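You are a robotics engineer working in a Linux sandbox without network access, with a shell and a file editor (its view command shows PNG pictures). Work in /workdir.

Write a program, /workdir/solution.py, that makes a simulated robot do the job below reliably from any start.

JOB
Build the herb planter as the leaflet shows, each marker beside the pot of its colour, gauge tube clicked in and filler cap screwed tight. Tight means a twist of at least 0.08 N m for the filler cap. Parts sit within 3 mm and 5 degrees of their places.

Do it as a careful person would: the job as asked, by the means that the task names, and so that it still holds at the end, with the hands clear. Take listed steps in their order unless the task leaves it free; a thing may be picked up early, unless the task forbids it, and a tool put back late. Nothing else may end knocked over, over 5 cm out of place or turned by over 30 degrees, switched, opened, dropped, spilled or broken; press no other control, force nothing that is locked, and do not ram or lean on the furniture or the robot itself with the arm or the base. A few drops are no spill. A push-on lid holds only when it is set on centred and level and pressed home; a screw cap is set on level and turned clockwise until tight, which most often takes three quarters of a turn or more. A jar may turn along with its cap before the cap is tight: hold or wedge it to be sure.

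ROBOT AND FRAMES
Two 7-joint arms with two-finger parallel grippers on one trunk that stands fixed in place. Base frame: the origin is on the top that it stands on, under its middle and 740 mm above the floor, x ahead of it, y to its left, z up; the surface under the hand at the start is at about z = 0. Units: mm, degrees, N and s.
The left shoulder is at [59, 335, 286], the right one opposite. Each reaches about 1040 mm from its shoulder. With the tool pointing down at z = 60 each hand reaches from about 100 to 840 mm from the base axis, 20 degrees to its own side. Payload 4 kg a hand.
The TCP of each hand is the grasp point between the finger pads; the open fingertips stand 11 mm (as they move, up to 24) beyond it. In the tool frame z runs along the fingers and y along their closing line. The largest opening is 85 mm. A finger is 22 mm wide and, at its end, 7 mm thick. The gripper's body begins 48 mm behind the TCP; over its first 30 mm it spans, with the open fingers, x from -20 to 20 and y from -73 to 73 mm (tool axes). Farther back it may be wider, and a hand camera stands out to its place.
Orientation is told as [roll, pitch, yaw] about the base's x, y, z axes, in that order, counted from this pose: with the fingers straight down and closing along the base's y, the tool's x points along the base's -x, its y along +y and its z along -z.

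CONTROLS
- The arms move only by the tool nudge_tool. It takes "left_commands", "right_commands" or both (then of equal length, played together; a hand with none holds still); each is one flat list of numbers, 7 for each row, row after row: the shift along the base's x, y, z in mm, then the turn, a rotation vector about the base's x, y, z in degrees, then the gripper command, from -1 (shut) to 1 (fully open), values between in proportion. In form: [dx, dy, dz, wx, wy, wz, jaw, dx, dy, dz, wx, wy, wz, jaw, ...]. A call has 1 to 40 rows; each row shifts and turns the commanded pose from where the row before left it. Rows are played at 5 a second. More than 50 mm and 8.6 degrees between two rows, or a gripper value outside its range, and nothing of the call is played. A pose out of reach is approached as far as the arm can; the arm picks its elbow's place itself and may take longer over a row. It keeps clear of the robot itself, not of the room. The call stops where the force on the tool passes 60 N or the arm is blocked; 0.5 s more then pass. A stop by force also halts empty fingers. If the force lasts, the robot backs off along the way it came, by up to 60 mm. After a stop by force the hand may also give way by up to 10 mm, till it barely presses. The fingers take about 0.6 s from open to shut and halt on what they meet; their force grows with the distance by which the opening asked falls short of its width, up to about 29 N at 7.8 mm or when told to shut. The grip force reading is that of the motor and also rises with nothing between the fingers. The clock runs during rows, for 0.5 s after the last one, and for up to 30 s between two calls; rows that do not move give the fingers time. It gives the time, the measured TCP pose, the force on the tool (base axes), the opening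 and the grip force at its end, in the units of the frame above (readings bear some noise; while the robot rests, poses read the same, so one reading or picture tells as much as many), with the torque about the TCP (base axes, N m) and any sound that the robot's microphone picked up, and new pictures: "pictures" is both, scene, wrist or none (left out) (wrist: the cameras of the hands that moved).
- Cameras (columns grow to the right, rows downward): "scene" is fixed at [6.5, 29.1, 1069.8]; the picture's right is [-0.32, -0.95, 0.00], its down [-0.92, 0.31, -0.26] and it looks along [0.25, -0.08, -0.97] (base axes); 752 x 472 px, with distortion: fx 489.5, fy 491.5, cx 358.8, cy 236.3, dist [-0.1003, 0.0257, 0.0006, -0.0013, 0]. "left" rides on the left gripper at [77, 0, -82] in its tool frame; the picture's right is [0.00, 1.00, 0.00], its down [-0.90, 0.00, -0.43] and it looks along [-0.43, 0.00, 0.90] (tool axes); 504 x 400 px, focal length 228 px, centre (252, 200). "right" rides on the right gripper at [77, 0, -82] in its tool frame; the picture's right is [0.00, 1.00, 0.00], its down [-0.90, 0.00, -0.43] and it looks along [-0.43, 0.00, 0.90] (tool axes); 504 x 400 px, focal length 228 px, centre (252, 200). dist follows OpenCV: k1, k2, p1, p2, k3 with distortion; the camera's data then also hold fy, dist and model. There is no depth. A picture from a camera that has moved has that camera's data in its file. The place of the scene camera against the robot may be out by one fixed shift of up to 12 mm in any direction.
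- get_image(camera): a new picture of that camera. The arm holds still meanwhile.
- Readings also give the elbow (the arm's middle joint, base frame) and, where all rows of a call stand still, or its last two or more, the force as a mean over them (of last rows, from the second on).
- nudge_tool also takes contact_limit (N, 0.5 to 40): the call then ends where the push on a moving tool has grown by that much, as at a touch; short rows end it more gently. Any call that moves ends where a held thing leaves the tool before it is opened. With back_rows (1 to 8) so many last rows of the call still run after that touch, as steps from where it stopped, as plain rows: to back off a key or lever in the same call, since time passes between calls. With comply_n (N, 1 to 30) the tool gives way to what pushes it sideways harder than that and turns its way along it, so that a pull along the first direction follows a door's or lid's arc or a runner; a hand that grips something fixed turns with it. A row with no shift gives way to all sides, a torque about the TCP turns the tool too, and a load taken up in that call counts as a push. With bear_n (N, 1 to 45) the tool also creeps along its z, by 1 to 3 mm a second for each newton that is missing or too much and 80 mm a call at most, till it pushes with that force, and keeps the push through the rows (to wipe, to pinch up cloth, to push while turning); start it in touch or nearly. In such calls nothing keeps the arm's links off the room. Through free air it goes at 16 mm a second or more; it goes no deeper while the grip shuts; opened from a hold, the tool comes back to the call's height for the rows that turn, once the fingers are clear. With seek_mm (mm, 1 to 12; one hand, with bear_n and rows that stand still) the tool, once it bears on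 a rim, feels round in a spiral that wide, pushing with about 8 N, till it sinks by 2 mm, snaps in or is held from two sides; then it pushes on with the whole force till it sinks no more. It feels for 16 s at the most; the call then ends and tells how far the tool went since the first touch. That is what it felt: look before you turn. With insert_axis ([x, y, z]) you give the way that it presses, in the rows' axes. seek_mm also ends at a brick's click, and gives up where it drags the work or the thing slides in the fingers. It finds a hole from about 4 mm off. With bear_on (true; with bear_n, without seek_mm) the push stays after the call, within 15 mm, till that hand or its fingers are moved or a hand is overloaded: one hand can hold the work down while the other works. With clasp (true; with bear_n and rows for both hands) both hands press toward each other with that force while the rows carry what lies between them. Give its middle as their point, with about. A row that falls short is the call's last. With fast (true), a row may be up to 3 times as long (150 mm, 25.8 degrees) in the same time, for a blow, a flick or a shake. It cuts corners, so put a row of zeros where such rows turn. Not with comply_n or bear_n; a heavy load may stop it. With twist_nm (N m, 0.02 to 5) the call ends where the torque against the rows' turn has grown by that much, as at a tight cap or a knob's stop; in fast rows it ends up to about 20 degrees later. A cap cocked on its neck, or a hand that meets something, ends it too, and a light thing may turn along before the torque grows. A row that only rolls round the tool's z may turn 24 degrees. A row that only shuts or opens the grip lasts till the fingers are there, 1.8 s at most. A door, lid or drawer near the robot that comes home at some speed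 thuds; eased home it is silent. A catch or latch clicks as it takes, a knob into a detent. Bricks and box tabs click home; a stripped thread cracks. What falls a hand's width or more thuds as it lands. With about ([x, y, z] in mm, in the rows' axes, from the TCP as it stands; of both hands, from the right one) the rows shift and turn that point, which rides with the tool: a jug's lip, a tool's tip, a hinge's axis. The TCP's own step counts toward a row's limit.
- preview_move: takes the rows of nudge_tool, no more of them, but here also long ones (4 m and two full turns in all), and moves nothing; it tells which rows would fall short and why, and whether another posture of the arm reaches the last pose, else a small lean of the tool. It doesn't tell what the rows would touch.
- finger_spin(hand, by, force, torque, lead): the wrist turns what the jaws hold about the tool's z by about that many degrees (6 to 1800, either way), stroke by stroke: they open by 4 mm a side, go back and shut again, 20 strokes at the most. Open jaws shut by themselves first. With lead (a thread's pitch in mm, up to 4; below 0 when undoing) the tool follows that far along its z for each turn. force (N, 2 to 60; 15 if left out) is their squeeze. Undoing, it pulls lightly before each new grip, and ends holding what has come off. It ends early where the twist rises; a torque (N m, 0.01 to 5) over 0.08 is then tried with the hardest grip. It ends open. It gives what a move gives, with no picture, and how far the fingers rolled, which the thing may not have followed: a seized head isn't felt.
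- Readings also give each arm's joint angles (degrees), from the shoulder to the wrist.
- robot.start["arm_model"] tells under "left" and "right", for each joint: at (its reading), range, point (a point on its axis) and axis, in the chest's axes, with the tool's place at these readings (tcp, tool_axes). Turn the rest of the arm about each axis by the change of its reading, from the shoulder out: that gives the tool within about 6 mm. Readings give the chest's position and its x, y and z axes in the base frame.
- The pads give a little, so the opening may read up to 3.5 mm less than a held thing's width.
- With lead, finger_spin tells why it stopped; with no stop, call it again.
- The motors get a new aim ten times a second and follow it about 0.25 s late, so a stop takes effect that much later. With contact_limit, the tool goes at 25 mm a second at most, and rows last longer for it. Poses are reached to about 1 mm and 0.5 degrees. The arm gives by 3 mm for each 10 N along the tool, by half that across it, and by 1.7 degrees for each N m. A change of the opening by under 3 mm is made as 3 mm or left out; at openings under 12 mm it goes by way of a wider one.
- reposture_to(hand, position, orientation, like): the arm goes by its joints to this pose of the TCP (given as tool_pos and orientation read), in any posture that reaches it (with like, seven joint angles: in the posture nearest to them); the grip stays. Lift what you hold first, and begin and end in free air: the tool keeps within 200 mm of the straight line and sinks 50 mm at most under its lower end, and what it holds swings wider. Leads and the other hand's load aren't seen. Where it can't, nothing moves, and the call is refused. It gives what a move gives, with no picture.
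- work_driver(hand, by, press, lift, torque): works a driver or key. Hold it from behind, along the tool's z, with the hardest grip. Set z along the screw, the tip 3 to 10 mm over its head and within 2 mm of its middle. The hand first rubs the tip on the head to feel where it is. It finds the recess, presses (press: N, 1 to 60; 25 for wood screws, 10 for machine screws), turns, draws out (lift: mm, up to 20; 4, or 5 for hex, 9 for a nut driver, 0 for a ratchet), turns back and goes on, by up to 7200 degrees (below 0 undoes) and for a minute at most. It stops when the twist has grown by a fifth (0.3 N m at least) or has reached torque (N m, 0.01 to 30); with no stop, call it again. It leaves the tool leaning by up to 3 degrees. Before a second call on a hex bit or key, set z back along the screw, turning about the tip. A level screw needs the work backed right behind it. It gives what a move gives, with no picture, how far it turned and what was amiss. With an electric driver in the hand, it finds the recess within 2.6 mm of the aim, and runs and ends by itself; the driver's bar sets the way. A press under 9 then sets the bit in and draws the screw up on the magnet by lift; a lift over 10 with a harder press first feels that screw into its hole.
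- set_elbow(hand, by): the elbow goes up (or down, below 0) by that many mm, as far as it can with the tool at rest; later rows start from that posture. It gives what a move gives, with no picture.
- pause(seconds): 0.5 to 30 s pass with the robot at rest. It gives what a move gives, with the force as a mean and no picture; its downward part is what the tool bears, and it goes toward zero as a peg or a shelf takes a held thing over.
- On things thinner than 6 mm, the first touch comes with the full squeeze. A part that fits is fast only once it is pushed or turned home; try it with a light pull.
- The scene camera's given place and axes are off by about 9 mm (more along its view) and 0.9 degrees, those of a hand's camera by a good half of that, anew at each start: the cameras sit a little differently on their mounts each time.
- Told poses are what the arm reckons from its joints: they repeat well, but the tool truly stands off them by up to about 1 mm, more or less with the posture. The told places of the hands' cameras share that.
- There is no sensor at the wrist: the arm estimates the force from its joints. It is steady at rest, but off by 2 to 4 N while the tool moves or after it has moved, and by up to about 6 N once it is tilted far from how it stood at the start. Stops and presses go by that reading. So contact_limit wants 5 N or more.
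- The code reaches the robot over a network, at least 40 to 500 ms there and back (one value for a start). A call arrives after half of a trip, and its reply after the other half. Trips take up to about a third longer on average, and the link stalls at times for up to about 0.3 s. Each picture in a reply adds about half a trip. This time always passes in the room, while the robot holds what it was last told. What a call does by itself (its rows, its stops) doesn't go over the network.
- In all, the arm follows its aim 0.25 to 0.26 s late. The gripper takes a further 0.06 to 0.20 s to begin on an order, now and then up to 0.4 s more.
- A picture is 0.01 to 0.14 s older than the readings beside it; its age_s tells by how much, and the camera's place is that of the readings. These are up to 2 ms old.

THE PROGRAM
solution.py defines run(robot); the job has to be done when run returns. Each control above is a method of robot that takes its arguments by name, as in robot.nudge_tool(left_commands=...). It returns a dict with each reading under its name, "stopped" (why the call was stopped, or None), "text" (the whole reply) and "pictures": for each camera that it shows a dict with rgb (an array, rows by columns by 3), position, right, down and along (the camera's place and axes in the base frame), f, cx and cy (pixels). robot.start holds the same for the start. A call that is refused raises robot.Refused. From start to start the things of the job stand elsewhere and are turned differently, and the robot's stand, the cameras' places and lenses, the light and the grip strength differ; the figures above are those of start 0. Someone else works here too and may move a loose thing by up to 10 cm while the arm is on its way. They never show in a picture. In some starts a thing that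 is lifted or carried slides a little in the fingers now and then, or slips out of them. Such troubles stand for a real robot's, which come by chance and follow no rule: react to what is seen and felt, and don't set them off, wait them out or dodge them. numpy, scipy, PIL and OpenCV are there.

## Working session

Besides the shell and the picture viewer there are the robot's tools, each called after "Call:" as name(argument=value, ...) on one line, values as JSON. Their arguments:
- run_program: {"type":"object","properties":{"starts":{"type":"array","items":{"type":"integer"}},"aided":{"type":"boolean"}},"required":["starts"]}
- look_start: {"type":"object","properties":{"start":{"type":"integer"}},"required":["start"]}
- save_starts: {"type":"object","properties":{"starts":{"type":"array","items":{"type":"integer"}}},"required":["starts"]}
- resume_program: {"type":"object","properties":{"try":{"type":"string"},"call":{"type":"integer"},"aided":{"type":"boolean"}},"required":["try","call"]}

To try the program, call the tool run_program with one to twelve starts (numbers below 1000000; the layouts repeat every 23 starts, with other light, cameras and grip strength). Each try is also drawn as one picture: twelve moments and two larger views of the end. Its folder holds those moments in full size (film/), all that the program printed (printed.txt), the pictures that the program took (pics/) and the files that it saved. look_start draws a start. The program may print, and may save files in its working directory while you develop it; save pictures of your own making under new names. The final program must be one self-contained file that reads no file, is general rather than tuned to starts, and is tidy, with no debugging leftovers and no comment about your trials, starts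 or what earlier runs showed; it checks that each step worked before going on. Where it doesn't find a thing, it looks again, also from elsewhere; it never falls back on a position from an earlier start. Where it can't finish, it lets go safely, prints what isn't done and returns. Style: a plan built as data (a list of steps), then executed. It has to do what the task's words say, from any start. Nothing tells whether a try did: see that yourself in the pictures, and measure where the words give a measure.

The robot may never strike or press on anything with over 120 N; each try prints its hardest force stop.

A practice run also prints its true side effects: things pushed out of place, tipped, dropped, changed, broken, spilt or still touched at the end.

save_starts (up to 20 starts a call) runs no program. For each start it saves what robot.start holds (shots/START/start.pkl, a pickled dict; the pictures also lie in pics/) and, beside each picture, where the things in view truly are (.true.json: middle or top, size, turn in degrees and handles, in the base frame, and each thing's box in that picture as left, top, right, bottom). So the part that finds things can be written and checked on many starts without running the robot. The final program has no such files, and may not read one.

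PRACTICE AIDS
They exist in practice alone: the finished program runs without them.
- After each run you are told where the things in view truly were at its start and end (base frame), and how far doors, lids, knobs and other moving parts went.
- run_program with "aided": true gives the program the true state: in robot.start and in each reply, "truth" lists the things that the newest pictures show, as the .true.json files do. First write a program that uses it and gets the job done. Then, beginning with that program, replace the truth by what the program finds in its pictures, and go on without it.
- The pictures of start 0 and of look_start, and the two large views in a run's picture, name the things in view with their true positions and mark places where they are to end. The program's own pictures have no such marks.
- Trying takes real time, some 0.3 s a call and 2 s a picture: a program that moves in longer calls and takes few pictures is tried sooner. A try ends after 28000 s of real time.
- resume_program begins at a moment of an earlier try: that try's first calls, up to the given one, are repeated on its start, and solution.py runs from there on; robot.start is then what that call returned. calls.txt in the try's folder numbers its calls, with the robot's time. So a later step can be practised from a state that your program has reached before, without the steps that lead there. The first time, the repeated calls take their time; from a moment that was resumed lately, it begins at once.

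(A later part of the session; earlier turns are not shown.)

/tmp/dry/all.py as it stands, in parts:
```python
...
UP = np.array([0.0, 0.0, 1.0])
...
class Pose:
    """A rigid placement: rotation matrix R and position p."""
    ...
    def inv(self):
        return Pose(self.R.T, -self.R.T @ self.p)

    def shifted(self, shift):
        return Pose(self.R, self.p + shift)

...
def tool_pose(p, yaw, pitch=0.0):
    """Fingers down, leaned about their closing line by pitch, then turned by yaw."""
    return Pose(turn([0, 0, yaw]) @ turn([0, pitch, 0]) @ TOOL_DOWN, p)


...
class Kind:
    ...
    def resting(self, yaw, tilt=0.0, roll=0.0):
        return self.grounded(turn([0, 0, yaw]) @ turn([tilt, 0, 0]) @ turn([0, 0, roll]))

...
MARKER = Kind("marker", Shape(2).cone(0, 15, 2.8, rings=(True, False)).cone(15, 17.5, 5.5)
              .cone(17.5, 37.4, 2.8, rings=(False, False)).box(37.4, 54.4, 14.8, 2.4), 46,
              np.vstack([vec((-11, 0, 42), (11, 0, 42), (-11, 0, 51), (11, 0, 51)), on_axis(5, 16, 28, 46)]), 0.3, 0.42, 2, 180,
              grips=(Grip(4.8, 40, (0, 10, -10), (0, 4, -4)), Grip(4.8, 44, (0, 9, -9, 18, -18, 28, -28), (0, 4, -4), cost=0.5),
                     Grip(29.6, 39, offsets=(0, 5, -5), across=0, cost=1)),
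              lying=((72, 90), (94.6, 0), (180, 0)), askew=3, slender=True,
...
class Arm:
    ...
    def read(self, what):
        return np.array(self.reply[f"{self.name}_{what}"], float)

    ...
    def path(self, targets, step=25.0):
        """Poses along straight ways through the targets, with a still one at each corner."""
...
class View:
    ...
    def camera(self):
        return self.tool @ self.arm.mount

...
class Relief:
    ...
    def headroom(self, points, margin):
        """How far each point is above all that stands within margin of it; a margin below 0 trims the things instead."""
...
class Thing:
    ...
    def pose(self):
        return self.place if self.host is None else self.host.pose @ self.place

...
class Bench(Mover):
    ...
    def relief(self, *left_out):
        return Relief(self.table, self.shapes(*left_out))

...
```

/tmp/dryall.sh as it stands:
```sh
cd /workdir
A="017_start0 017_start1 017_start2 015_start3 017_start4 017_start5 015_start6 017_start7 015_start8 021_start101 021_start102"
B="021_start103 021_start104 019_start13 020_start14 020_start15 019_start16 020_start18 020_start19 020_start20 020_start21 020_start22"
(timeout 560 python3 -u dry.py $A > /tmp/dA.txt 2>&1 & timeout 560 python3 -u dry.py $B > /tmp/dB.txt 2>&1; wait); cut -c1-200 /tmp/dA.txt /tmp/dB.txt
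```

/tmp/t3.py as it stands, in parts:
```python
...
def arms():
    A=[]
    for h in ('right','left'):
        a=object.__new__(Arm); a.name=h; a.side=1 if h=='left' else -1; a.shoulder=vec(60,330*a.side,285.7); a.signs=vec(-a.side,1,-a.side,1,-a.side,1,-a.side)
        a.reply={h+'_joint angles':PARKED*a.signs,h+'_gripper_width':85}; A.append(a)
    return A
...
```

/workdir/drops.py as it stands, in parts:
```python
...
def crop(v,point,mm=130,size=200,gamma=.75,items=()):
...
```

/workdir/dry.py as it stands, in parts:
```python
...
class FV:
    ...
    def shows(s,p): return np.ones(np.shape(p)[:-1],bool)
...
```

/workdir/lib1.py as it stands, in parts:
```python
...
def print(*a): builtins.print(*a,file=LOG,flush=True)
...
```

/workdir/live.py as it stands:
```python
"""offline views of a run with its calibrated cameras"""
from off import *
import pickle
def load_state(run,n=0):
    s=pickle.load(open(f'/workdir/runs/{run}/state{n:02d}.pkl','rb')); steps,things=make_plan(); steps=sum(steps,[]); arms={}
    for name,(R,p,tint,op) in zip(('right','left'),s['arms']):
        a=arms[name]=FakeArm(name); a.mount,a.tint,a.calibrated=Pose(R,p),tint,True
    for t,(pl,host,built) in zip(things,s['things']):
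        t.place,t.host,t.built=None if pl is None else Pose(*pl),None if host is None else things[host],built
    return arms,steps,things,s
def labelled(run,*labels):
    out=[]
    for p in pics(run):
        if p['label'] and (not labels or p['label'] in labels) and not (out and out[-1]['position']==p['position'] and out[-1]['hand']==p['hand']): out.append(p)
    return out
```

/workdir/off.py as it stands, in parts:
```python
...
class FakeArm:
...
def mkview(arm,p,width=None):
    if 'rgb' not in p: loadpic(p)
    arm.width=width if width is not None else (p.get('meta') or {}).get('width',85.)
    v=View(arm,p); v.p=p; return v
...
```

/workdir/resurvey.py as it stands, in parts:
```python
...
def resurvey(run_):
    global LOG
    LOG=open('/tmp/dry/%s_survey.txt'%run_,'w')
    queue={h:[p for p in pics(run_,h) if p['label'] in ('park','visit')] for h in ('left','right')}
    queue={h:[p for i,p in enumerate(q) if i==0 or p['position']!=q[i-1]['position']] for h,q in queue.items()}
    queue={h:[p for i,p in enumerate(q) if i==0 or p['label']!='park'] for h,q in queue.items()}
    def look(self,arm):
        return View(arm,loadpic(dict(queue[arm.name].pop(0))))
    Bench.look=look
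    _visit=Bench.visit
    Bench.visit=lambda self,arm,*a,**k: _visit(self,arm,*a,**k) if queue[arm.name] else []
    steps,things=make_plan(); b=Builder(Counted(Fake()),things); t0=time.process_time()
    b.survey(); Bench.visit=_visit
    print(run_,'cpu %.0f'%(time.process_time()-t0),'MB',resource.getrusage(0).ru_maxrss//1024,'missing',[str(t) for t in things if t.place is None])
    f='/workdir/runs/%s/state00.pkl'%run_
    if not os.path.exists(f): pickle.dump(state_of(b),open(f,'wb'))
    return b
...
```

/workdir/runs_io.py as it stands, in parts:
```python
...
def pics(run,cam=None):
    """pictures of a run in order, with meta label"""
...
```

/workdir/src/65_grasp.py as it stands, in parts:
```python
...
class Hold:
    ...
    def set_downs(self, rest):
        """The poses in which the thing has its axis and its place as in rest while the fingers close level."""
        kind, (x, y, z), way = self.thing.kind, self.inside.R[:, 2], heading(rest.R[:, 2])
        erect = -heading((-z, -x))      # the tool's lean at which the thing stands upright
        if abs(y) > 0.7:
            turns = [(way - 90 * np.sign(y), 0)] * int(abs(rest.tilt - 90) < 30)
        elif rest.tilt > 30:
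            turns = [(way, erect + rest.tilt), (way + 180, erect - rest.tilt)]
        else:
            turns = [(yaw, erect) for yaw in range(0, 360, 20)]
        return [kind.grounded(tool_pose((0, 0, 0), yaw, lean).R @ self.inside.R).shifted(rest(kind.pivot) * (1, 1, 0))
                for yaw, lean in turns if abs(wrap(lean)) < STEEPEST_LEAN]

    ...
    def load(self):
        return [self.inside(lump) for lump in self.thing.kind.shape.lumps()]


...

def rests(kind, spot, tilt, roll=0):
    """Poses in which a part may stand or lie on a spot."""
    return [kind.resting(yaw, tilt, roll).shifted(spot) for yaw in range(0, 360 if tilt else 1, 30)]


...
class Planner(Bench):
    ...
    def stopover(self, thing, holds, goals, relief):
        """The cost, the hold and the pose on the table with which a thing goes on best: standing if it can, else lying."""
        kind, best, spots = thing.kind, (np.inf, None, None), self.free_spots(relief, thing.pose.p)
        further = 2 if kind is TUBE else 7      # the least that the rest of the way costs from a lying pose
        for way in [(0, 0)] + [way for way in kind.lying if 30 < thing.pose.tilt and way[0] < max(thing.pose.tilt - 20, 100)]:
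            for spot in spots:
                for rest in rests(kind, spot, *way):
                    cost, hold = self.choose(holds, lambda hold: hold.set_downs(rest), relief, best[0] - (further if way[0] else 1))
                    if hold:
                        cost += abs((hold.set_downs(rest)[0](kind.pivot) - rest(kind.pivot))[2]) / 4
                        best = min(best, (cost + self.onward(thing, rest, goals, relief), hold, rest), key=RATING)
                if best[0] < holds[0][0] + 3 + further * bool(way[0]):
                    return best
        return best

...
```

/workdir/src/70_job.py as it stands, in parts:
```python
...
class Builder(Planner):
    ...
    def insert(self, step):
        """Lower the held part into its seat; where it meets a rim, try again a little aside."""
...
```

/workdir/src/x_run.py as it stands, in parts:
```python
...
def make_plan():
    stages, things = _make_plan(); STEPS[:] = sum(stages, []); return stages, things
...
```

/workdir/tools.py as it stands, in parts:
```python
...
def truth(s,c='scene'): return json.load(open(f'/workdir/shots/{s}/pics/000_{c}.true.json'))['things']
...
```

```bash
cd /workdir && sh /tmp/dryall.sh | grep -v "is built\|no room to turn"
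```

```text
017_start0 22s sim 949 strain 0.7 END 399 949.489140338677 undone [] 1.1 0.7 0.7 2.3 0.9 3.4 1.7 inf 2.3 0.1 3.1 0.8 2.0 0.5 0.0 0.8 0.5 1.7 2.5 1.9 1.3
017_start1 44s sim 3797 strain 1.2 END 1190 3797.347397074615 undone [] 1.1 0.7 1.9 1.6 0.4 inf inf inf inf inf inf inf inf inf inf inf inf inf inf inf inf inf inf inf inf inf inf inf inf inf inf inf 
     STEP 5 deck  TROUBLE no grasp takes the deck to its place
     STEP 5 deck  TROUBLE no grasp takes the deck to its place
     STEP 5 deck  TROUBLE no grasp takes the deck to its place
     STEP 5 deck  TROUBLE no grasp takes the deck to its place
     STEP 5 deck  TROUBLE no grasp takes the deck to its place
     STEP 5 deck  TROUBLE no grasp takes the deck to its place
     STEP 5 deck  TROUBLE no grasp takes the deck to its place
     STEP 5 deck  TROUBLE no grasp takes the deck to its place
     STEP 5 deck  TROUBLE no grasp takes the deck to its place
     STEP 5 deck  TROUBLE no grasp takes the deck to its place
017_start2 26s sim 1853 strain 1.3 END 660 1853.1158726477886 undone [] 1.1 2.0 1.2 1.1 1.1 inf inf inf inf inf inf inf inf inf inf inf inf inf inf inf inf 3.2 1.7 inf 2.0 0.8 3.5 0.8 1.9 2.1 1.6 0.7 
     STEP 5 deck  TROUBLE no grasp takes the deck to its place
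     STEP 5 deck  TROUBLE no grasp takes the deck to its place
     STEP 5 deck  TROUBLE no grasp takes the deck to its place
     STEP 5 deck  TROUBLE the right arm has no free way
     STEP 5 deck  TROUBLE the deck cannot be set down as it is held
015_start3 16s sim 975 strain 0.7 END 377 974.9555182505454 undone [] 0.8 0.8 0.7 0.7 0.6 1.6 1.7 inf 2.8 0.1 3.1 0.9 2.1 0.1 2.2 0.5 2.0 1.6 1.6 1.9 2.7
Giving up: the yellow marker is out of the fingers' reach.
Not done: yellow marker.
017_start4 33s sim 962 strain 0.9 END 387 961.6401723298849 undone ['yellow marker'] 0.5 1.1 0.5 1.7 0.7 2.8 1.7 inf 2.9 0.1 3.1 0.1 2.0 0.5 0.1 0.8 0.8 4.8 2.7 1.8
     STEP 18 yellow marker  TROUBLE the fingers have no room round the yellow marker
     STEP 18 yellow marker  TROUBLE the fingers have no room round the yellow marker
     STEP 18 yellow marker  TROUBLE the yellow marker is out of the fingers' reach
     STEP 18 yellow marker  TROUBLE the fingers have no room round the yellow marker
     STEP 18 yellow marker  TROUBLE the yellow marker is out of the fingers' reach
     STEP 18 yellow marker  TROUBLE the fingers have no room round the yellow marker
     STEP 18 yellow marker  TROUBLE the fingers have no room round the yellow marker
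     STEP 18 yellow marker  TROUBLE the yellow marker is out of the fingers' reach
     STEP 18 yellow marker  TROUBLE the fingers have no room round the yellow marker
     STEP 18 yellow marker  TROUBLE the yellow marker is out of the fingers' reach
     STEP 18 yellow marker  TROUBLE the fingers have no room round the yellow marker
     STEP 18 yellow marker  TROUBLE the yellow marker is out of the fingers' reach
017_start5 18s sim 951 strain 0.8 END 393 950.5569977163497 undone [] 1.1 0.7 0.7 1.6 0.7 3.7 2.1 inf 2.1 0.1 2.7 0.8 1.9 1.2 0.6 1.1 0.7 1.6 2.0 1.9 6.6
015_start6 16s sim 945 strain 0.8 END 369 945.2447965361692 undone [] 1.1 0.0 1.6 0.9 1.6 2.1 1.9 inf 2.8 0.3 2.7 0.2 1.9 0.7 0.5 0.1 1.4 1.9 2.9 1.5 1.4
017_start7 18s sim 963 strain 0.7 END 398 962.7051865400206 undone [] 1.3 1.1 0.7 1.2 0.7 1.6 1.7 inf 2.6 0.2 3.8 0.8 1.9 0.2 0.5 0.8 0.8 1.7 1.6 2.8 1.5
015_start8 16s sim 957 strain 0.8 END 408 956.7951424344757 undone [] 1.1 1.1 1.1 0.7 1.6 2.0 1.7 inf 2.7 0.5 3.1 0.5 2.3 0.5 0.7 4.5 0.8 2.2 1.7 3.1 0.7
021_start101 16s sim 976 strain 0.7 END 404 976.4750618372302 undone [] 1.9 0.7 1.2 2.0 0.5 3.1 1.7 inf 1.9 0.1 3.9 0.9 2.1 1.1 0.7 1.6 0.5 1.6 2.3 2.1 1.3
Giving up: the fingers have no room round the wick.
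Not done: wick, wick, float, deck, filler cap, gauge tube, green pot, purple pot, yellow pot, orange pot, dome, dome, dome, dome, green marker, purple marker, yellow marker, orange marker.
021_start102 15s sim 230 strain 0.8 END 103 229.8211029559636 undone ['wick', 'wick', 'float', ' 4.3 0.1
     STEP 2 wick  TROUBLE the fingers have no room round the wick
     STEP 2 wick  TROUBLE the fingers have no room round the wick
     STEP 2 wick  TROUBLE the wick is out of the fingers' reach
     STEP 2 wick  TROUBLE the fingers have no room round the wick
     STEP 2 wick  TROUBLE the wick is out of the fingers' reach
     STEP 2 wick  TROUBLE the fingers have no room round the wick
     STEP 3 wick  TROUBLE the fingers have no room round the wick
     STEP 3 wick  TROUBLE the fingers have no room round the wick
     STEP 3 wick  TROUBLE the wick is out of the fingers' reach
     STEP 3 wick  TROUBLE the fingers have no room round the wick
     STEP 3 wick  TROUBLE the wick is out of the fingers' reach
     STEP 3 wick  TROUBLE the fingers have no room round the wick
     STEP 2 wick  TROUBLE the fingers have no room round the wick
     STEP 2 wick  TROUBLE the fingers have no room round the wick
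     STEP 2 wick  TROUBLE the wick is out of the fingers' reach
     STEP 2 wick  TROUBLE the fingers have no room round the wick
     STEP 2 wick  TROUBLE the wick is out of the fingers' reach
     STEP 2 wick  TROUBLE the fingers have no room round the wick
021_start103 20s sim 938 strain 0.8 END 391 937.7140750921197 undone [] 0.6 1.1 0.7 4.1 0.9 1.3 1.7 inf 2.9 0.1 2.9 0.3 2.0 0.1 1.4 0.8 0.7 1.6 3.1 1.9 1.3
021_start104 15s sim 898 strain 0.8 END 376 897.9463821354194 undone [] 1.9 1.4 0.4 0.7 1.1 1.6 1.5 2.3 0.1 2.8 0.8 1.9 2.0 1.1 0.7 0.5 7.0 1.5 1.2 1.6
019_start13 18s sim 946 strain 0.8 END 396 945.9089051219411 undone [] 1.3 1.1 0.7 0.5 0.9 1.0 1.7 inf 2.6 0.2 3.7 0.7 3.7 0.7 0.0 0.1 0.5 4.0 1.7 1.9 1.3
020_start14 18s sim 962 strain 1.2 END 415 961.5912376854606 undone [] 0.5 0.7 0.6 1.9 0.7 1.6 1.7 inf 3.0 0.3 4.2 0.1 2.0 0.5 3.2 0.6 0.5 1.9 1.5 1.9 1.1
020_start15 17s sim 971 strain 1.3 END 398 971.2165296849988 undone [] 1.2 0.1 2.4 1.0 0.3 1.1 1.7 inf 2.6 0.5 3.7 0.9 2.2 2.1 0.1 0.5 0.0 1.6 1.5 1.6 1.6
019_start16 15s sim 879 strain 1.2 END 373 879.0528352179119 undone [] 1.0 0.8 0.7 2.2 0.9 4.1 1.7 3.4 0.1 2.9 0.3 1.3 0.1 2.4 0.1 0.6 1.6 3.1 1.9 1.3
020_start18 17s sim 946 strain 0.8 END 393 945.9097856589303 undone [] 1.1 0.7 0.7 1.2 0.7 3.6 1.7 inf 2.8 0.3 3.1 2.2 3.7 0.4 0.1 0.8 0.5 2.1 1.9 1.9 1.0
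020_start19 18s sim 979 strain 1.2 END 404 978.6965632606108 undone [] 0.6 1.1 1.1 0.8 0.6 2.8 1.7 inf 2.6 0.3 3.1 0.1 1.9 0.4 0.1 0.8 0.5 1.5 3.3 1.8 2.3
020_start20 18s sim 935 strain 0.8 END 394 935.4905363251553 undone [] 0.4 0.5 0.2 1.1 0.3 1.4 1.3 inf 2.5 0.2 3.4 0.1 2.0 0.7 0.4 2.4 0.8 1.6 2.4 1.5 5.2
020_start21 17s sim 942 strain 1.0 END 394 942.3066680789543 undone [] 1.1 0.5 0.0 1.6 0.7 1.6 2.1 inf 2.8 0.4 3.5 0.7 1.9 0.1 0.5 0.1 0.9 3.2 8.0 1.6 1.5
020_start22 17s sim 962 strain 0.9 END 405 961.6018442087857 undone [] 1.1 0.7 0.8 1.6 0.8 2.3 1.7 inf 2.9 0.1 2.9 0.3 3.0 0.7 1.2 0.5 4.2 1.6 3.0 2.0 3.0
```

```bash
cd /workdir && grep -n -A32 "def stopover\|def route" old/src_ctx6/65_grasp.py | cut -c1-170 | head -60; grep -A40 "^STEP 18" runs/017_start4/log.txt | cut -c1-170 | head -50; grep "gather yellow marker" runs/017_start4/log.txt;  grep -A12 "^STEP 5" runs/017_start[12]/log.txt | cut -c1-170
```

```text
142:    def stopover(self, thing, holds, goals, relief):
143-        """A hold and a pose on the table from which the thing goes on more easily: standing if it can, else lying."""
144-        kind, best = thing.kind, (np.inf, None, None)
145-        for lying in (False, True)[:1 + (thing.pose.tilt > 30)]:
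146-            for spot in self.free_spots(relief, thing.pose.p):
147-                for rest in rests(kind, spot, lying):
148-                    cost, hold = self.choose(holds, [rest] if lying else spins(kind, rest), relief)
149-                    if cost < best[0]:
150-                        onward = self.holds(thing, rest, relief)
151-                        further = self.choose(onward, goals, relief)[0]
152-                        if lying and further == np.inf:
153-                            further = 3 + self.choose(onward, spins(kind, upright(*spot)), relief)[0]
154-                        best = min(best, (cost + further, hold, rest), key=lambda entry: entry[0])
155-                if best[0] < holds[0][0] + 2:
156-                    break
157-            if best[1]:
158-                log("   stopover cost %.2f" % best[0], best[2].p, "yaw %.0f tilt %.0f" % (best[2].yaw, best[2].tilt))  #dbg
159-                return best[1:]
160-        raise Trouble(f"no grasp takes the {thing} to its place")
161-
162:    def route(self, thing, goals):
163-        """How to hold a thing, and where to set it down first if no hold takes it to one of the goals."""
164-        relief = self.relief(thing)
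165-        holds = self.holds(thing, thing.pose, relief)
166-        if not holds:
167-            raise Lost(thing, thing.pose.p)
168-        cost, hold = self.choose(holds, goals, relief)
169-        log("   direct cost %.2f" % cost)  #dbg
170-        return (hold, None) if hold else self.stopover(thing, holds, goals, relief)
171-
172-    def vantage(self, arm, tool, spot, relief, load=()):
173-        """A pose turned as tool from which the camera sees spot past the fingers, from a little aside."""
174-        above = overhead(tool, np.vstack([hand_points(round(arm.width)), *load]))
175-        for ray in ((0, 0, 1), (-0.3, 0, 1), (-0.3, 0.35, 1), (-0.3, -0.35, 1), (-0.5, 0.5, 1), (-0.5, -0.5, 1), (-0.45, 0, 1)):
176-            sight = tool.R @ unit(vec(*ray))
177-            for distance in range(130, 300, 15) if 15 < angle_between(sight, -UP) < 57 else ():
178-                pose = Pose(tool.R, spot - distance * sight - tool.R @ arm.mount.p)
179-                joints, strain = arm.inverse(pose)
180-                onward = [joints, arm.inverse(Pose(tool.R, (*tool.p[:2], max(pose.p[2], above.p[2]))))[0]]
181-                if (strain < 1.1 and self.leeway(arm, joints, relief) > 25 and self.is_free(arm, joints, relief, load)
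182-                        and self.way_is_free(arm, onward, relief, load)):
183-                    return pose
184-        return above
   gather yellow marker 0.59 [577.6  30.3  22.1] -80 100 | 0.20 [474.4   1.6   0.7] 104 77
runs/017_start1/log.txt:STEP 5 deck call 138 t 381 cpu 78 real 570
runs/017_start1/log.txt-   direct cost inf
runs/017_start1/log.txt-   stopover cost 3.02 [ 250.8 -609.9    0. ] yaw 30 tilt 0
runs/017_start1/log.txt-   right at [ 189.1 -540.    -0.7] lean 20 opening 32.0 [-78.   33.2   0.  132.7 -29.4  31.1 -20.4]
runs/017_start1/log.txt-    refit deck 1 support 0.80 moved [ 0.6 -0.2  0.4  0.   0.   0.1] z -0.2
runs/017_start1/log.txt-    judge 0.82
runs/017_start1/log.txt-    refit deck 2 support 0.78 moved [ 0.2 -0.   0.   0.   0.   0.1] z -0.2
runs/017_start1/log.txt-    share 0.75
runs/017_start1/log.txt-      truth planter deck [-0.8  0.3 16.2] 0 0
runs/017_start1/log.txt-    shut on 11.9 left -0.4 [-0.6 -0.4  0.7 -0.1 -0.1  0.1]
runs/017_start1/log.txt-    in hand support 0.72 shift in tool [ 0.5 -0.1 -0.6] [ 0.1  0.1 -0.1]
runs/017_start1/log.txt-    goal cost 0.28 rise 7 [-74.2  35.3   0.  125.1 -40.1  31.1 -39.2]
runs/017_start1/log.txt-    held 0.71 / 0.71 width 11.9 [ 0.1  0.  -0.  -0.  -0.  -0. ]
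--
runs/017_start2/log.txt:STEP 5 deck call 159 t 372 cpu 64 real 582
runs/017_start2/log.txt-   direct cost inf
runs/017_start2/log.txt-   stopover cost 3.52 [ 305.9 -517.9   -0. ] yaw 60 tilt 0
runs/017_start2/log.txt-   right at [ 183.1 -527.4    0.8] lean 20 opening 32.0 [-66.6  34.4   0.  127.4 -10.   37.7  -9.1]
runs/017_start2/log.txt-    refit deck 1 support 0.82 moved [ 0.3  0.3 -0.7 -0.  -0.   0.1] z 0.0
runs/017_start2/log.txt-    judge 0.83
runs/017_start2/log.txt-    refit deck 2 support 0.80 moved [-0.1  0.   0.1 -0.  -0.  -0. ] z 0.2
runs/017_start2/log.txt-    share 0.77
runs/017_start2/log.txt-      truth planter deck [ 0.2 -0.3 15.8] 1 0
runs/017_start2/log.txt-    shut on 12.1 left -0.4 [ 0.2 -0.4 -0.5 -0.1  0.2 -0.2]
runs/017_start2/log.txt-    in hand support 0.65 shift in tool [-0.4  0.7  0.6] [ 0.1 -0.2  0.1]
runs/017_start2/log.txt-    goal cost 0.20 rise 7 [-56.   34.8   0.  126.2 -34.1  32.8 -32.8]
runs/017_start2/log.txt-    held 0.60 / 0.68 width 12.1 [ 0.3 -0.4 -0.   0.  -0.3 -0. ]
```

```bash
cd /workdir && python3 - <<'E'
def sub(p,a,b,n=1):
    s=open(p).read(); assert s.count(a)>=1,(p,a); open(p,'w').write(s.replace(a,b) if n==0 else s.replace(a,b,n))
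p='src/65_grasp.py'
sub(p,'''        else:
            turns = [(yaw, erect) for yaw in range(0, 360, 20)]
''','''        else:
            first = rest.yaw - (tool_pose((0, 0, 0), 0, erect) @ self.inside).yaw
            turns = [(first + yaw, erect) for yaw in range(0, 360, kind.period or 20)]
''')
sub(p,'''        """The poses in which the thing has its axis and its place as in rest while the fingers close level."""''','''        """The poses in which the thing is placed and turned as in rest while the fingers close level."""''')
sub(p,'''def rests(kind, spot, tilt, roll=0):
    """Poses in which a part may stand or lie on a spot."""
    return [kind.resting(yaw, tilt, roll).shifted(spot) for yaw in range(0, 360 if tilt else 1, 30)]
''','''def rests(kind, spot, relief, tilt, roll):
    """Poses in which a part has room to stand or lie on a spot."""
    poses = [kind.resting(yaw, tilt, roll).shifted(spot) for yaw in range(0, 360 if tilt else kind.period or 1, 30)]
    return [pose for pose in poses if relief.headroom(pose(kind.skin) * (1, 1, 0), 14).min() > -1]
''')
sub(p,'rests(kind, spot, *way)','rests(kind, spot, relief, *way)')
sub('src/70_job.py','rests(kind, spot, *way)','rests(kind, spot, relief, *way)')
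E
sed -i 's/^    b.survey(); Bench.visit/    _survey(b); Bench.visit/' resurvey.py
mv runs/017_start4/state00.pkl runs/017_start4/state00_old.pkl; ls runs/012_start17 | head; (timeout 250 python3 resurvey.py 017_start4 & timeout 250 python3 resurvey.py 012_start17; wait); grep "marker" /tmp/dry/017_start4_survey.txt | cut -c1-200; (timeout 200 python3 -u dry.py 017_start1 017_start4 | cut -c1-220 & timeout 200 python3 -u dry.py 017_start2 012_start17 | cut -c1-220; wait)
```

```text
calls.txt
film
film.png
log.txt
meta.jsonl
pics
printed.txt
solution.py
truth.json
017_start4 cpu 79 MB 417 missing []
   gather marker rack 0.81 [474.1 114.1   1.2] 90 0 | 0.55 [474.  167.9   1.3] 90 0
   gather green marker 0.67 [559.3  89.1  -0.1] 54 0 | 0.21 [580.6 133.4   3. ] 64 72
   gather purple marker 0.73 [537.2 157.3   0.5] 47 0 | 0.14 [523.4 116.    5.1] -109 72
   gather yellow marker 0.43 [491.1   6.3   3.4] -161 72 | 0.33 [474.8   1.6   0.2] -163 72
   gather orange marker 0.68 [620.2 142.3   0.6] 51 0 | 0.31 [665.8 169.    3.5] 30 72
The planter is built.
017_start2 20s sim 1038 strain 1.3 END 417 1037.5102092413654 undone [] 1.1 2.0 1.2 1.1 1.1 inf 2.2 1.7 inf 2.0 0.8 3.5 0.8 1.9 2.1 1.6 0.7 0.5 7.0 4.7 1.5 1.4
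     STEP 6 filler cap  TROUBLE the hand has no room to turn the filler cap
012_start17 0s sim 0 strain 0.0 END 0 0.0 undone ['wick', 'wick', 'wick', 'wick', 'float', ' 
The planter is built.
017_start1 21s sim 1052 strain 1.2 END 415 1052.2905501908604 undone [] 1.1 0.7 1.9 1.6 0.4 inf 1.6 2.5 inf 2.7 0.5 2.7 0.7 2.0 1.1 0.5 1.0 0.8 1.6 2.5 1.7 3.9
     STEP 6 filler cap  TROUBLE the hand has no room to turn the filler cap
Giving up: the fingers have no room round the yellow marker.
Not done: yellow marker.
017_start4 46s sim 1718 strain 0.9 END 508 1717.6157339238077 undone ['yellow marker'] 0.5 1.1 0.5 1.7 0.7 2.8 1.7 inf 2.9 0.1 3.1 0.1 2.0 0.5 0.1 0.8 0.8 4.8 2.7 1.8
     STEP 6 filler cap  TROUBLE the hand has no room to turn the filler cap
     STEP 18 yellow marker  TROUBLE the fingers have no room round the yellow marker
     STEP 18 yellow marker  TROUBLE the fingers have no room round the yellow marker
     STEP 18 yellow marker  TROUBLE the fingers have no room round the yellow marker
     STEP 18 yellow marker  TROUBLE the fingers have no room round the yellow marker
     STEP 18 yellow marker  TROUBLE the fingers have no room round the yellow marker
     STEP 18 yellow marker  TROUBLE the fingers have no room round the yellow marker
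     STEP 18 yellow marker  TROUBLE the fingers have no room round the yellow marker
     STEP 18 yellow marker  TROUBLE the fingers have no room round the yellow marker
     STEP 18 yellow marker  TROUBLE the fingers have no room round the yellow marker
     STEP 18 yellow marker  TROUBLE the fingers have no room round the yellow marker
     STEP 18 yellow marker  TROUBLE the fingers have no room round the yellow marker
     STEP 18 yellow marker  TROUBLE the fingers have no room round the yellow markerTraceback (most recent call last):
  File "/workdir/resurvey.py", line 24, in <module>
    for r in sys.argv[1:]: resurvey(r)
                           ~~~~~~~~^^^
  File "/workdir/resurvey.py", line 18, in resurvey
    _survey(b); Bench.visit=_visit
    ~~~~~~~^^^
  File "/tmp/dry/all.py", line 1321, in survey
    raise Trouble("the tank was not found")
Trouble: the tank was not found
```

```bash
cd /workdir && grep -h "yellow marker" -A12 shots/4/pics/*scene*.true.json | tr -d ' \n' | cut -c1-400; echo; cat > /tmp/t7.py <<'E'
import sys; sys.path.insert(0,'/workdir')
from drops import *
run='017_start4'
s=pickle.load(open(f'/workdir/runs/{run}/state00.pkl','rb')); steps,things=make_plan(); arms={}
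for name,(R,p,tint,op) in zip(('right','left'),s['arms']):
    a=arms[name]=FakeArm(name); a.mount,a.tint,a.calibrated=Pose(R,p),tint,True
for t,(pl,host,built) in zip(things,s['things']): t.place=None if pl is None else Pose(*pl)
m=[t for t in things if t.kind is MARKER and t.colour=='yellow'][0]; rack=things[3]
print(m.pose.p,m.pose(MARKER.pivot),m.pose.R)
P=pics(run); out=[]
for p in P:
    v=mkview(arms[p['hand']],dict(p),85); l=v.camera.inv()(m.pose(UP*27))
    if l[2]>50 and l[2]<420 and v.shows(m.pose(UP*27)[None])[0]: out.append((l[2],crop(v,m.pose(UP*27),120,360,items=[(MARKER.shape,m.pose),(rack.kind.shape,rack.pose)])))
out=[o for _,o in sorted(out,key=lambda o:o[0])][:8]; print(len(out)); out=(out*8)[:8]
cv2.imwrite('/workdir/v/a.png',np.vstack([np.hstack(out[:4]),np.hstack(out[4:])])[:,:,::-1])
E
python3 /tmp/t7.py; python3 -c "
import json;T=json.load(open('/workdir/runs/017_start4/truth.json'));print(str(T)[:200])
for k,v in T.items():
    for t in v if isinstance(v,list) else []:
        if 'yellow marker' in str(t): print(k,t)"
```

```text
{"time_s":0.0,"things":[{"name":"plantertank","centre":[286.0,-201.0,30.0],"size":[230.0,176.0,60.0],"yaw":-97.0,"tilt":0,"foot_top_z":[0.0,60.0],"box":[386,221,463,279]},{"name":"planterdeck","centre":[250.0,-532.0,16.0],"size":[230.0,176.0,32.0],"yaw":-118.0,"tilt":0,"foot_top_z":[0.0,32.0],"box":[480,215,544,278]},{"name":"wick","centre":[456.0,-60.0,23.0],"size":[12.0,12.0,45.0],"yaw":132.0,"t

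[491.09   6.3    3.43] [532.37  20.79  17.64] [[-0.29  0.33  0.9 ]
 [-0.1  -0.94  0.32]
 [ 0.95  0.    0.31]]
8Traceback (most recent call last):
  File "<string>", line 2, in <module>
    import json;T=json.load(open('/workdir/runs/017_start4/truth.json'));print(str(T)[:200])
                            ~~~~^^^^^^^^^^^^^^^^^^^^^^^^^^^^^^^^^^^^^^^
FileNotFoundError: [Errno 2] No such file or directory: '/workdir/runs/017_start4/truth.json'
```

View /workdir/v/a.png

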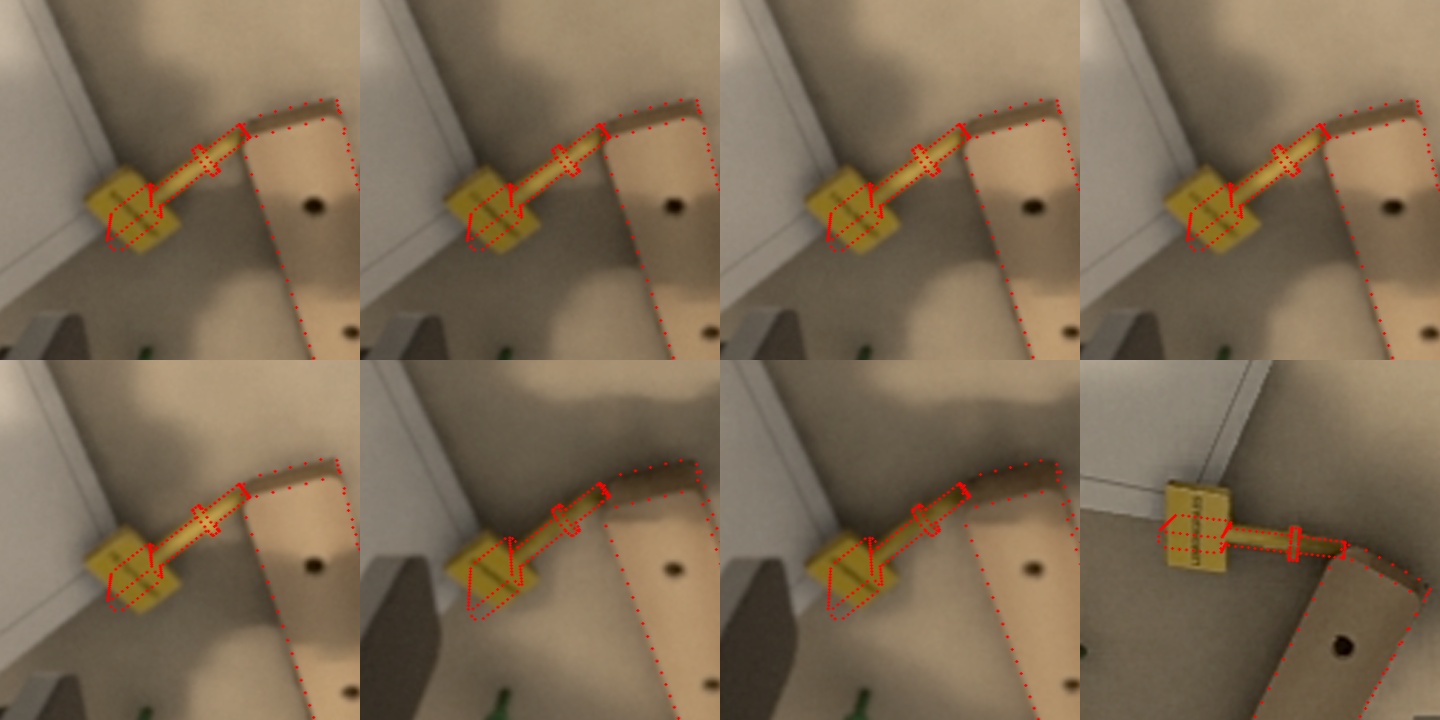

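```bash
cd /workdir && ls && wc -l src/*.py && cat mk.sh && cat src/x_run.py
```

```text
__pycache__
a1.py
a2.py
a3.py
a4.py
a5.py
a6.py
a7.py
b1.py
b2.py
b3.py
b4.py
b5.py
b6.py
b7.py
b8.py
b9.py
c1.py
dev.py
dims.py
drops.py
dry.py
lib0.py
lib1.py
live.py
mk.sh
off.py
old
ov.py
pics
plot.py
resurvey.py
runs
runs_io.py
shots
solution.py
src
start0
summ.py
svcmp.py
tools.py
v
   195 src/10_geom.py
   143 src/20_parts.py
   172 src/30_arm.py
    34 src/35_hand.py
   282 src/40_sight.py
    99 src/45_search.py
   149 src/50_room.py
    13 src/55_table.py
   251 src/60_bench.py
   239 src/65_grasp.py
   445 src/70_job.py
    32 src/80_plan.py
    21 src/90_run.py
    47 src/dbg.py
    56 src/x_drop.py
    35 src/x_high.py
    48 src/x_mech.py
    14 src/x_mech2.py
    29 src/x_mechlib.py
    40 src/x_old_run.py
    21 src/x_prev.py
    66 src/x_run.py
    40 src/x_survey.py
    36 src/x_survey2.py
  2507 total
#!/bin/sh
# ./mk.sh [extra files]: development build;  ./mk.sh final: clean build
cd /workdir
if [ "$1" = final ]; then
  cat src/[1-9]*.py | python3 -c "
import sys,re
for l in sys.stdin:
    m=re.match(r'(\s*).*#dbg(?::(.*))?$',l)
    if not m: sys.stdout.write(l)
    elif m.group(2): sys.stdout.write(m.group(1)+m.group(2)+'\n')
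" > solution.py
else cat src/[1-9]*.py src/dbg.py "$@" > solution.py; fi
python3 -m py_compile solution.py


def state_of(b):
    return dict(table=(b.table.R, b.table.p), leaflet=(b.leaflet.R, b.leaflet.p), n=b.robot.n,
                arms=[(a.mount.R, a.mount.p, a.tint, a.opening) for a in b.arms],
                things=[(None if t.place is None else (t.place.R, t.place.p), b.things.index(t.host) if t.host else None, t.built) for t in b.things])
def restore(b, s):
    b.table, b.leaflet = Pose(*s['table']), Pose(*s['leaflet']); b.robot.n = s['n']
    for a, (R, p, tint, op) in zip(b.arms, s['arms']): a.mount, a.tint, a.calibrated, a.opening = Pose(R, p), tint, True, op
    for t, (pl, host, built) in zip(b.things, s['things']):
        t.place, t.host, t.built = None if pl is None else Pose(*pl), None if host is None else b.things[host], built
    tank, deck = b.things[:2]
    if deck.built and tank.host is None: tank.host, tank.place = deck, upright(0, 0, TANK_RIM - DECK_LIP).inv()
ATTEMPTS, WATCHDOG, INJECT, SKIP = 6, 3400, [], ()
PENDING, STEPS = [], []
def inject(b, hold):
    if not PENDING: return
    rng = PENDING.pop(); arm = hold.arm
    h = rng.uniform(5, 80); spin = np.r_[rng.normal(size=2) * rng.choice([1, 8, 12]), 0]
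    if hold.thing.kind is DOME: h, spin = 10 + h / 2, rotvec_of(arm.aim.R @ turn([0, rng.choice([-22, 22]), 0]) @ arm.aim.R.T)
    top = arm.aim.raised(h); tilted = Pose(turn(spin) @ top.R, top.p)
    if arm.inverse(top.raised(40))[1] > 1.1: top = arm.aim
    arm.move(top)
    if h > 15 and arm.inverse(tilted.raised(50))[1] < 1: arm.move(tilted); top = tilted
    arm.opening = hold.width + 14
    drift = np.r_[rng.normal(size=2) * rng.choice([2, 10]), 40]
    arm.play(arm.path([top.shifted(drift)], 12), hold=3); arm.aim = arm.told()
    log('   INJECTED from %.0f' % (h + 24), spin, drift)
    if hasattr(b.robot.r, 'kin'):
        k = hold.thing.kind; b.robot.r.width = 0; b.fallen = k.resting(rng.uniform(0, 360), *k.lying[rng.integers(len(k.lying))]).shifted(b.free_spots(b.relief(), top.p)[0])
    raise Trouble('injected drop')
_make_plan, _survey, _carry_out, _inspect, _run = make_plan, Bench.survey, Builder.carry_out, Builder.inspect, run
def make_plan():
    stages, things = _make_plan(); STEPS[:] = sum(stages, []); return stages, things
class Done(Exception): pass
def survey(b):
    if RESUME: restore(b, pickle.load(open('/workdir/runs/%s/state%02d.pkl' % RESUME, 'rb')))
    else: _survey(b)
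    for step in STEPS: step.placed = step.skip = step.part.built
    for i in SKIP: STEPS[i].skip = True
    b.rng = np.random.default_rng(int(abs(b.things[0].pose.p[0]) * 1000))
    b.drops = {int(b.rng.choice(group)) for group in INJECT}
def carry_out(b, step):
    i, robot = STEPS.index(step), b.robot
    if step.skip: return
    if i > LAST: pickle.dump(state_of(b), open('state%02d.pkl' % i, 'wb')); raise Done
    if time.time() - T0 > WATCHDOG - 400: log('OUT OF TIME'); raise Done
    if not b.hold and not hasattr(step, 'saved'): step.saved = pickle.dump(state_of(b), open('state%02d.pkl' % i, 'wb'))
    log('STEP', i, step.part, 'call', robot.n, 't %.0f cpu %.0f real %.0f' % (robot.t, time.process_time(), time.time() - T0))
    PENDING[:] = [b.rng] * (i in b.drops); b.drops.discard(i)
    try: _carry_out(b, step)
    except Trouble as e: log('GIVEN UP', e); raise
def inspect(b, steps):
    steps = [s for s in steps if s.part.built]
    if steps and not all(s.skip for s in steps): log('INSPECT'); _inspect(b, steps)
Bench.survey, Builder.carry_out, Builder.inspect = survey, carry_out, inspect
Step.__eq__ = lambda a, b: a is b
def run(robot):
    import signal
    try: signal.alarm(WATCHDOG + 120)
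    except Exception: pass
    robot = Counted(robot)
    try: _run(robot)
    except Done: pass
    except Exception: log('CRASH', traceback.format_exc())
    log('END', robot.n, robot.t, 'undone', [str(s.part) for s in STEPS if not s.part.built])
```

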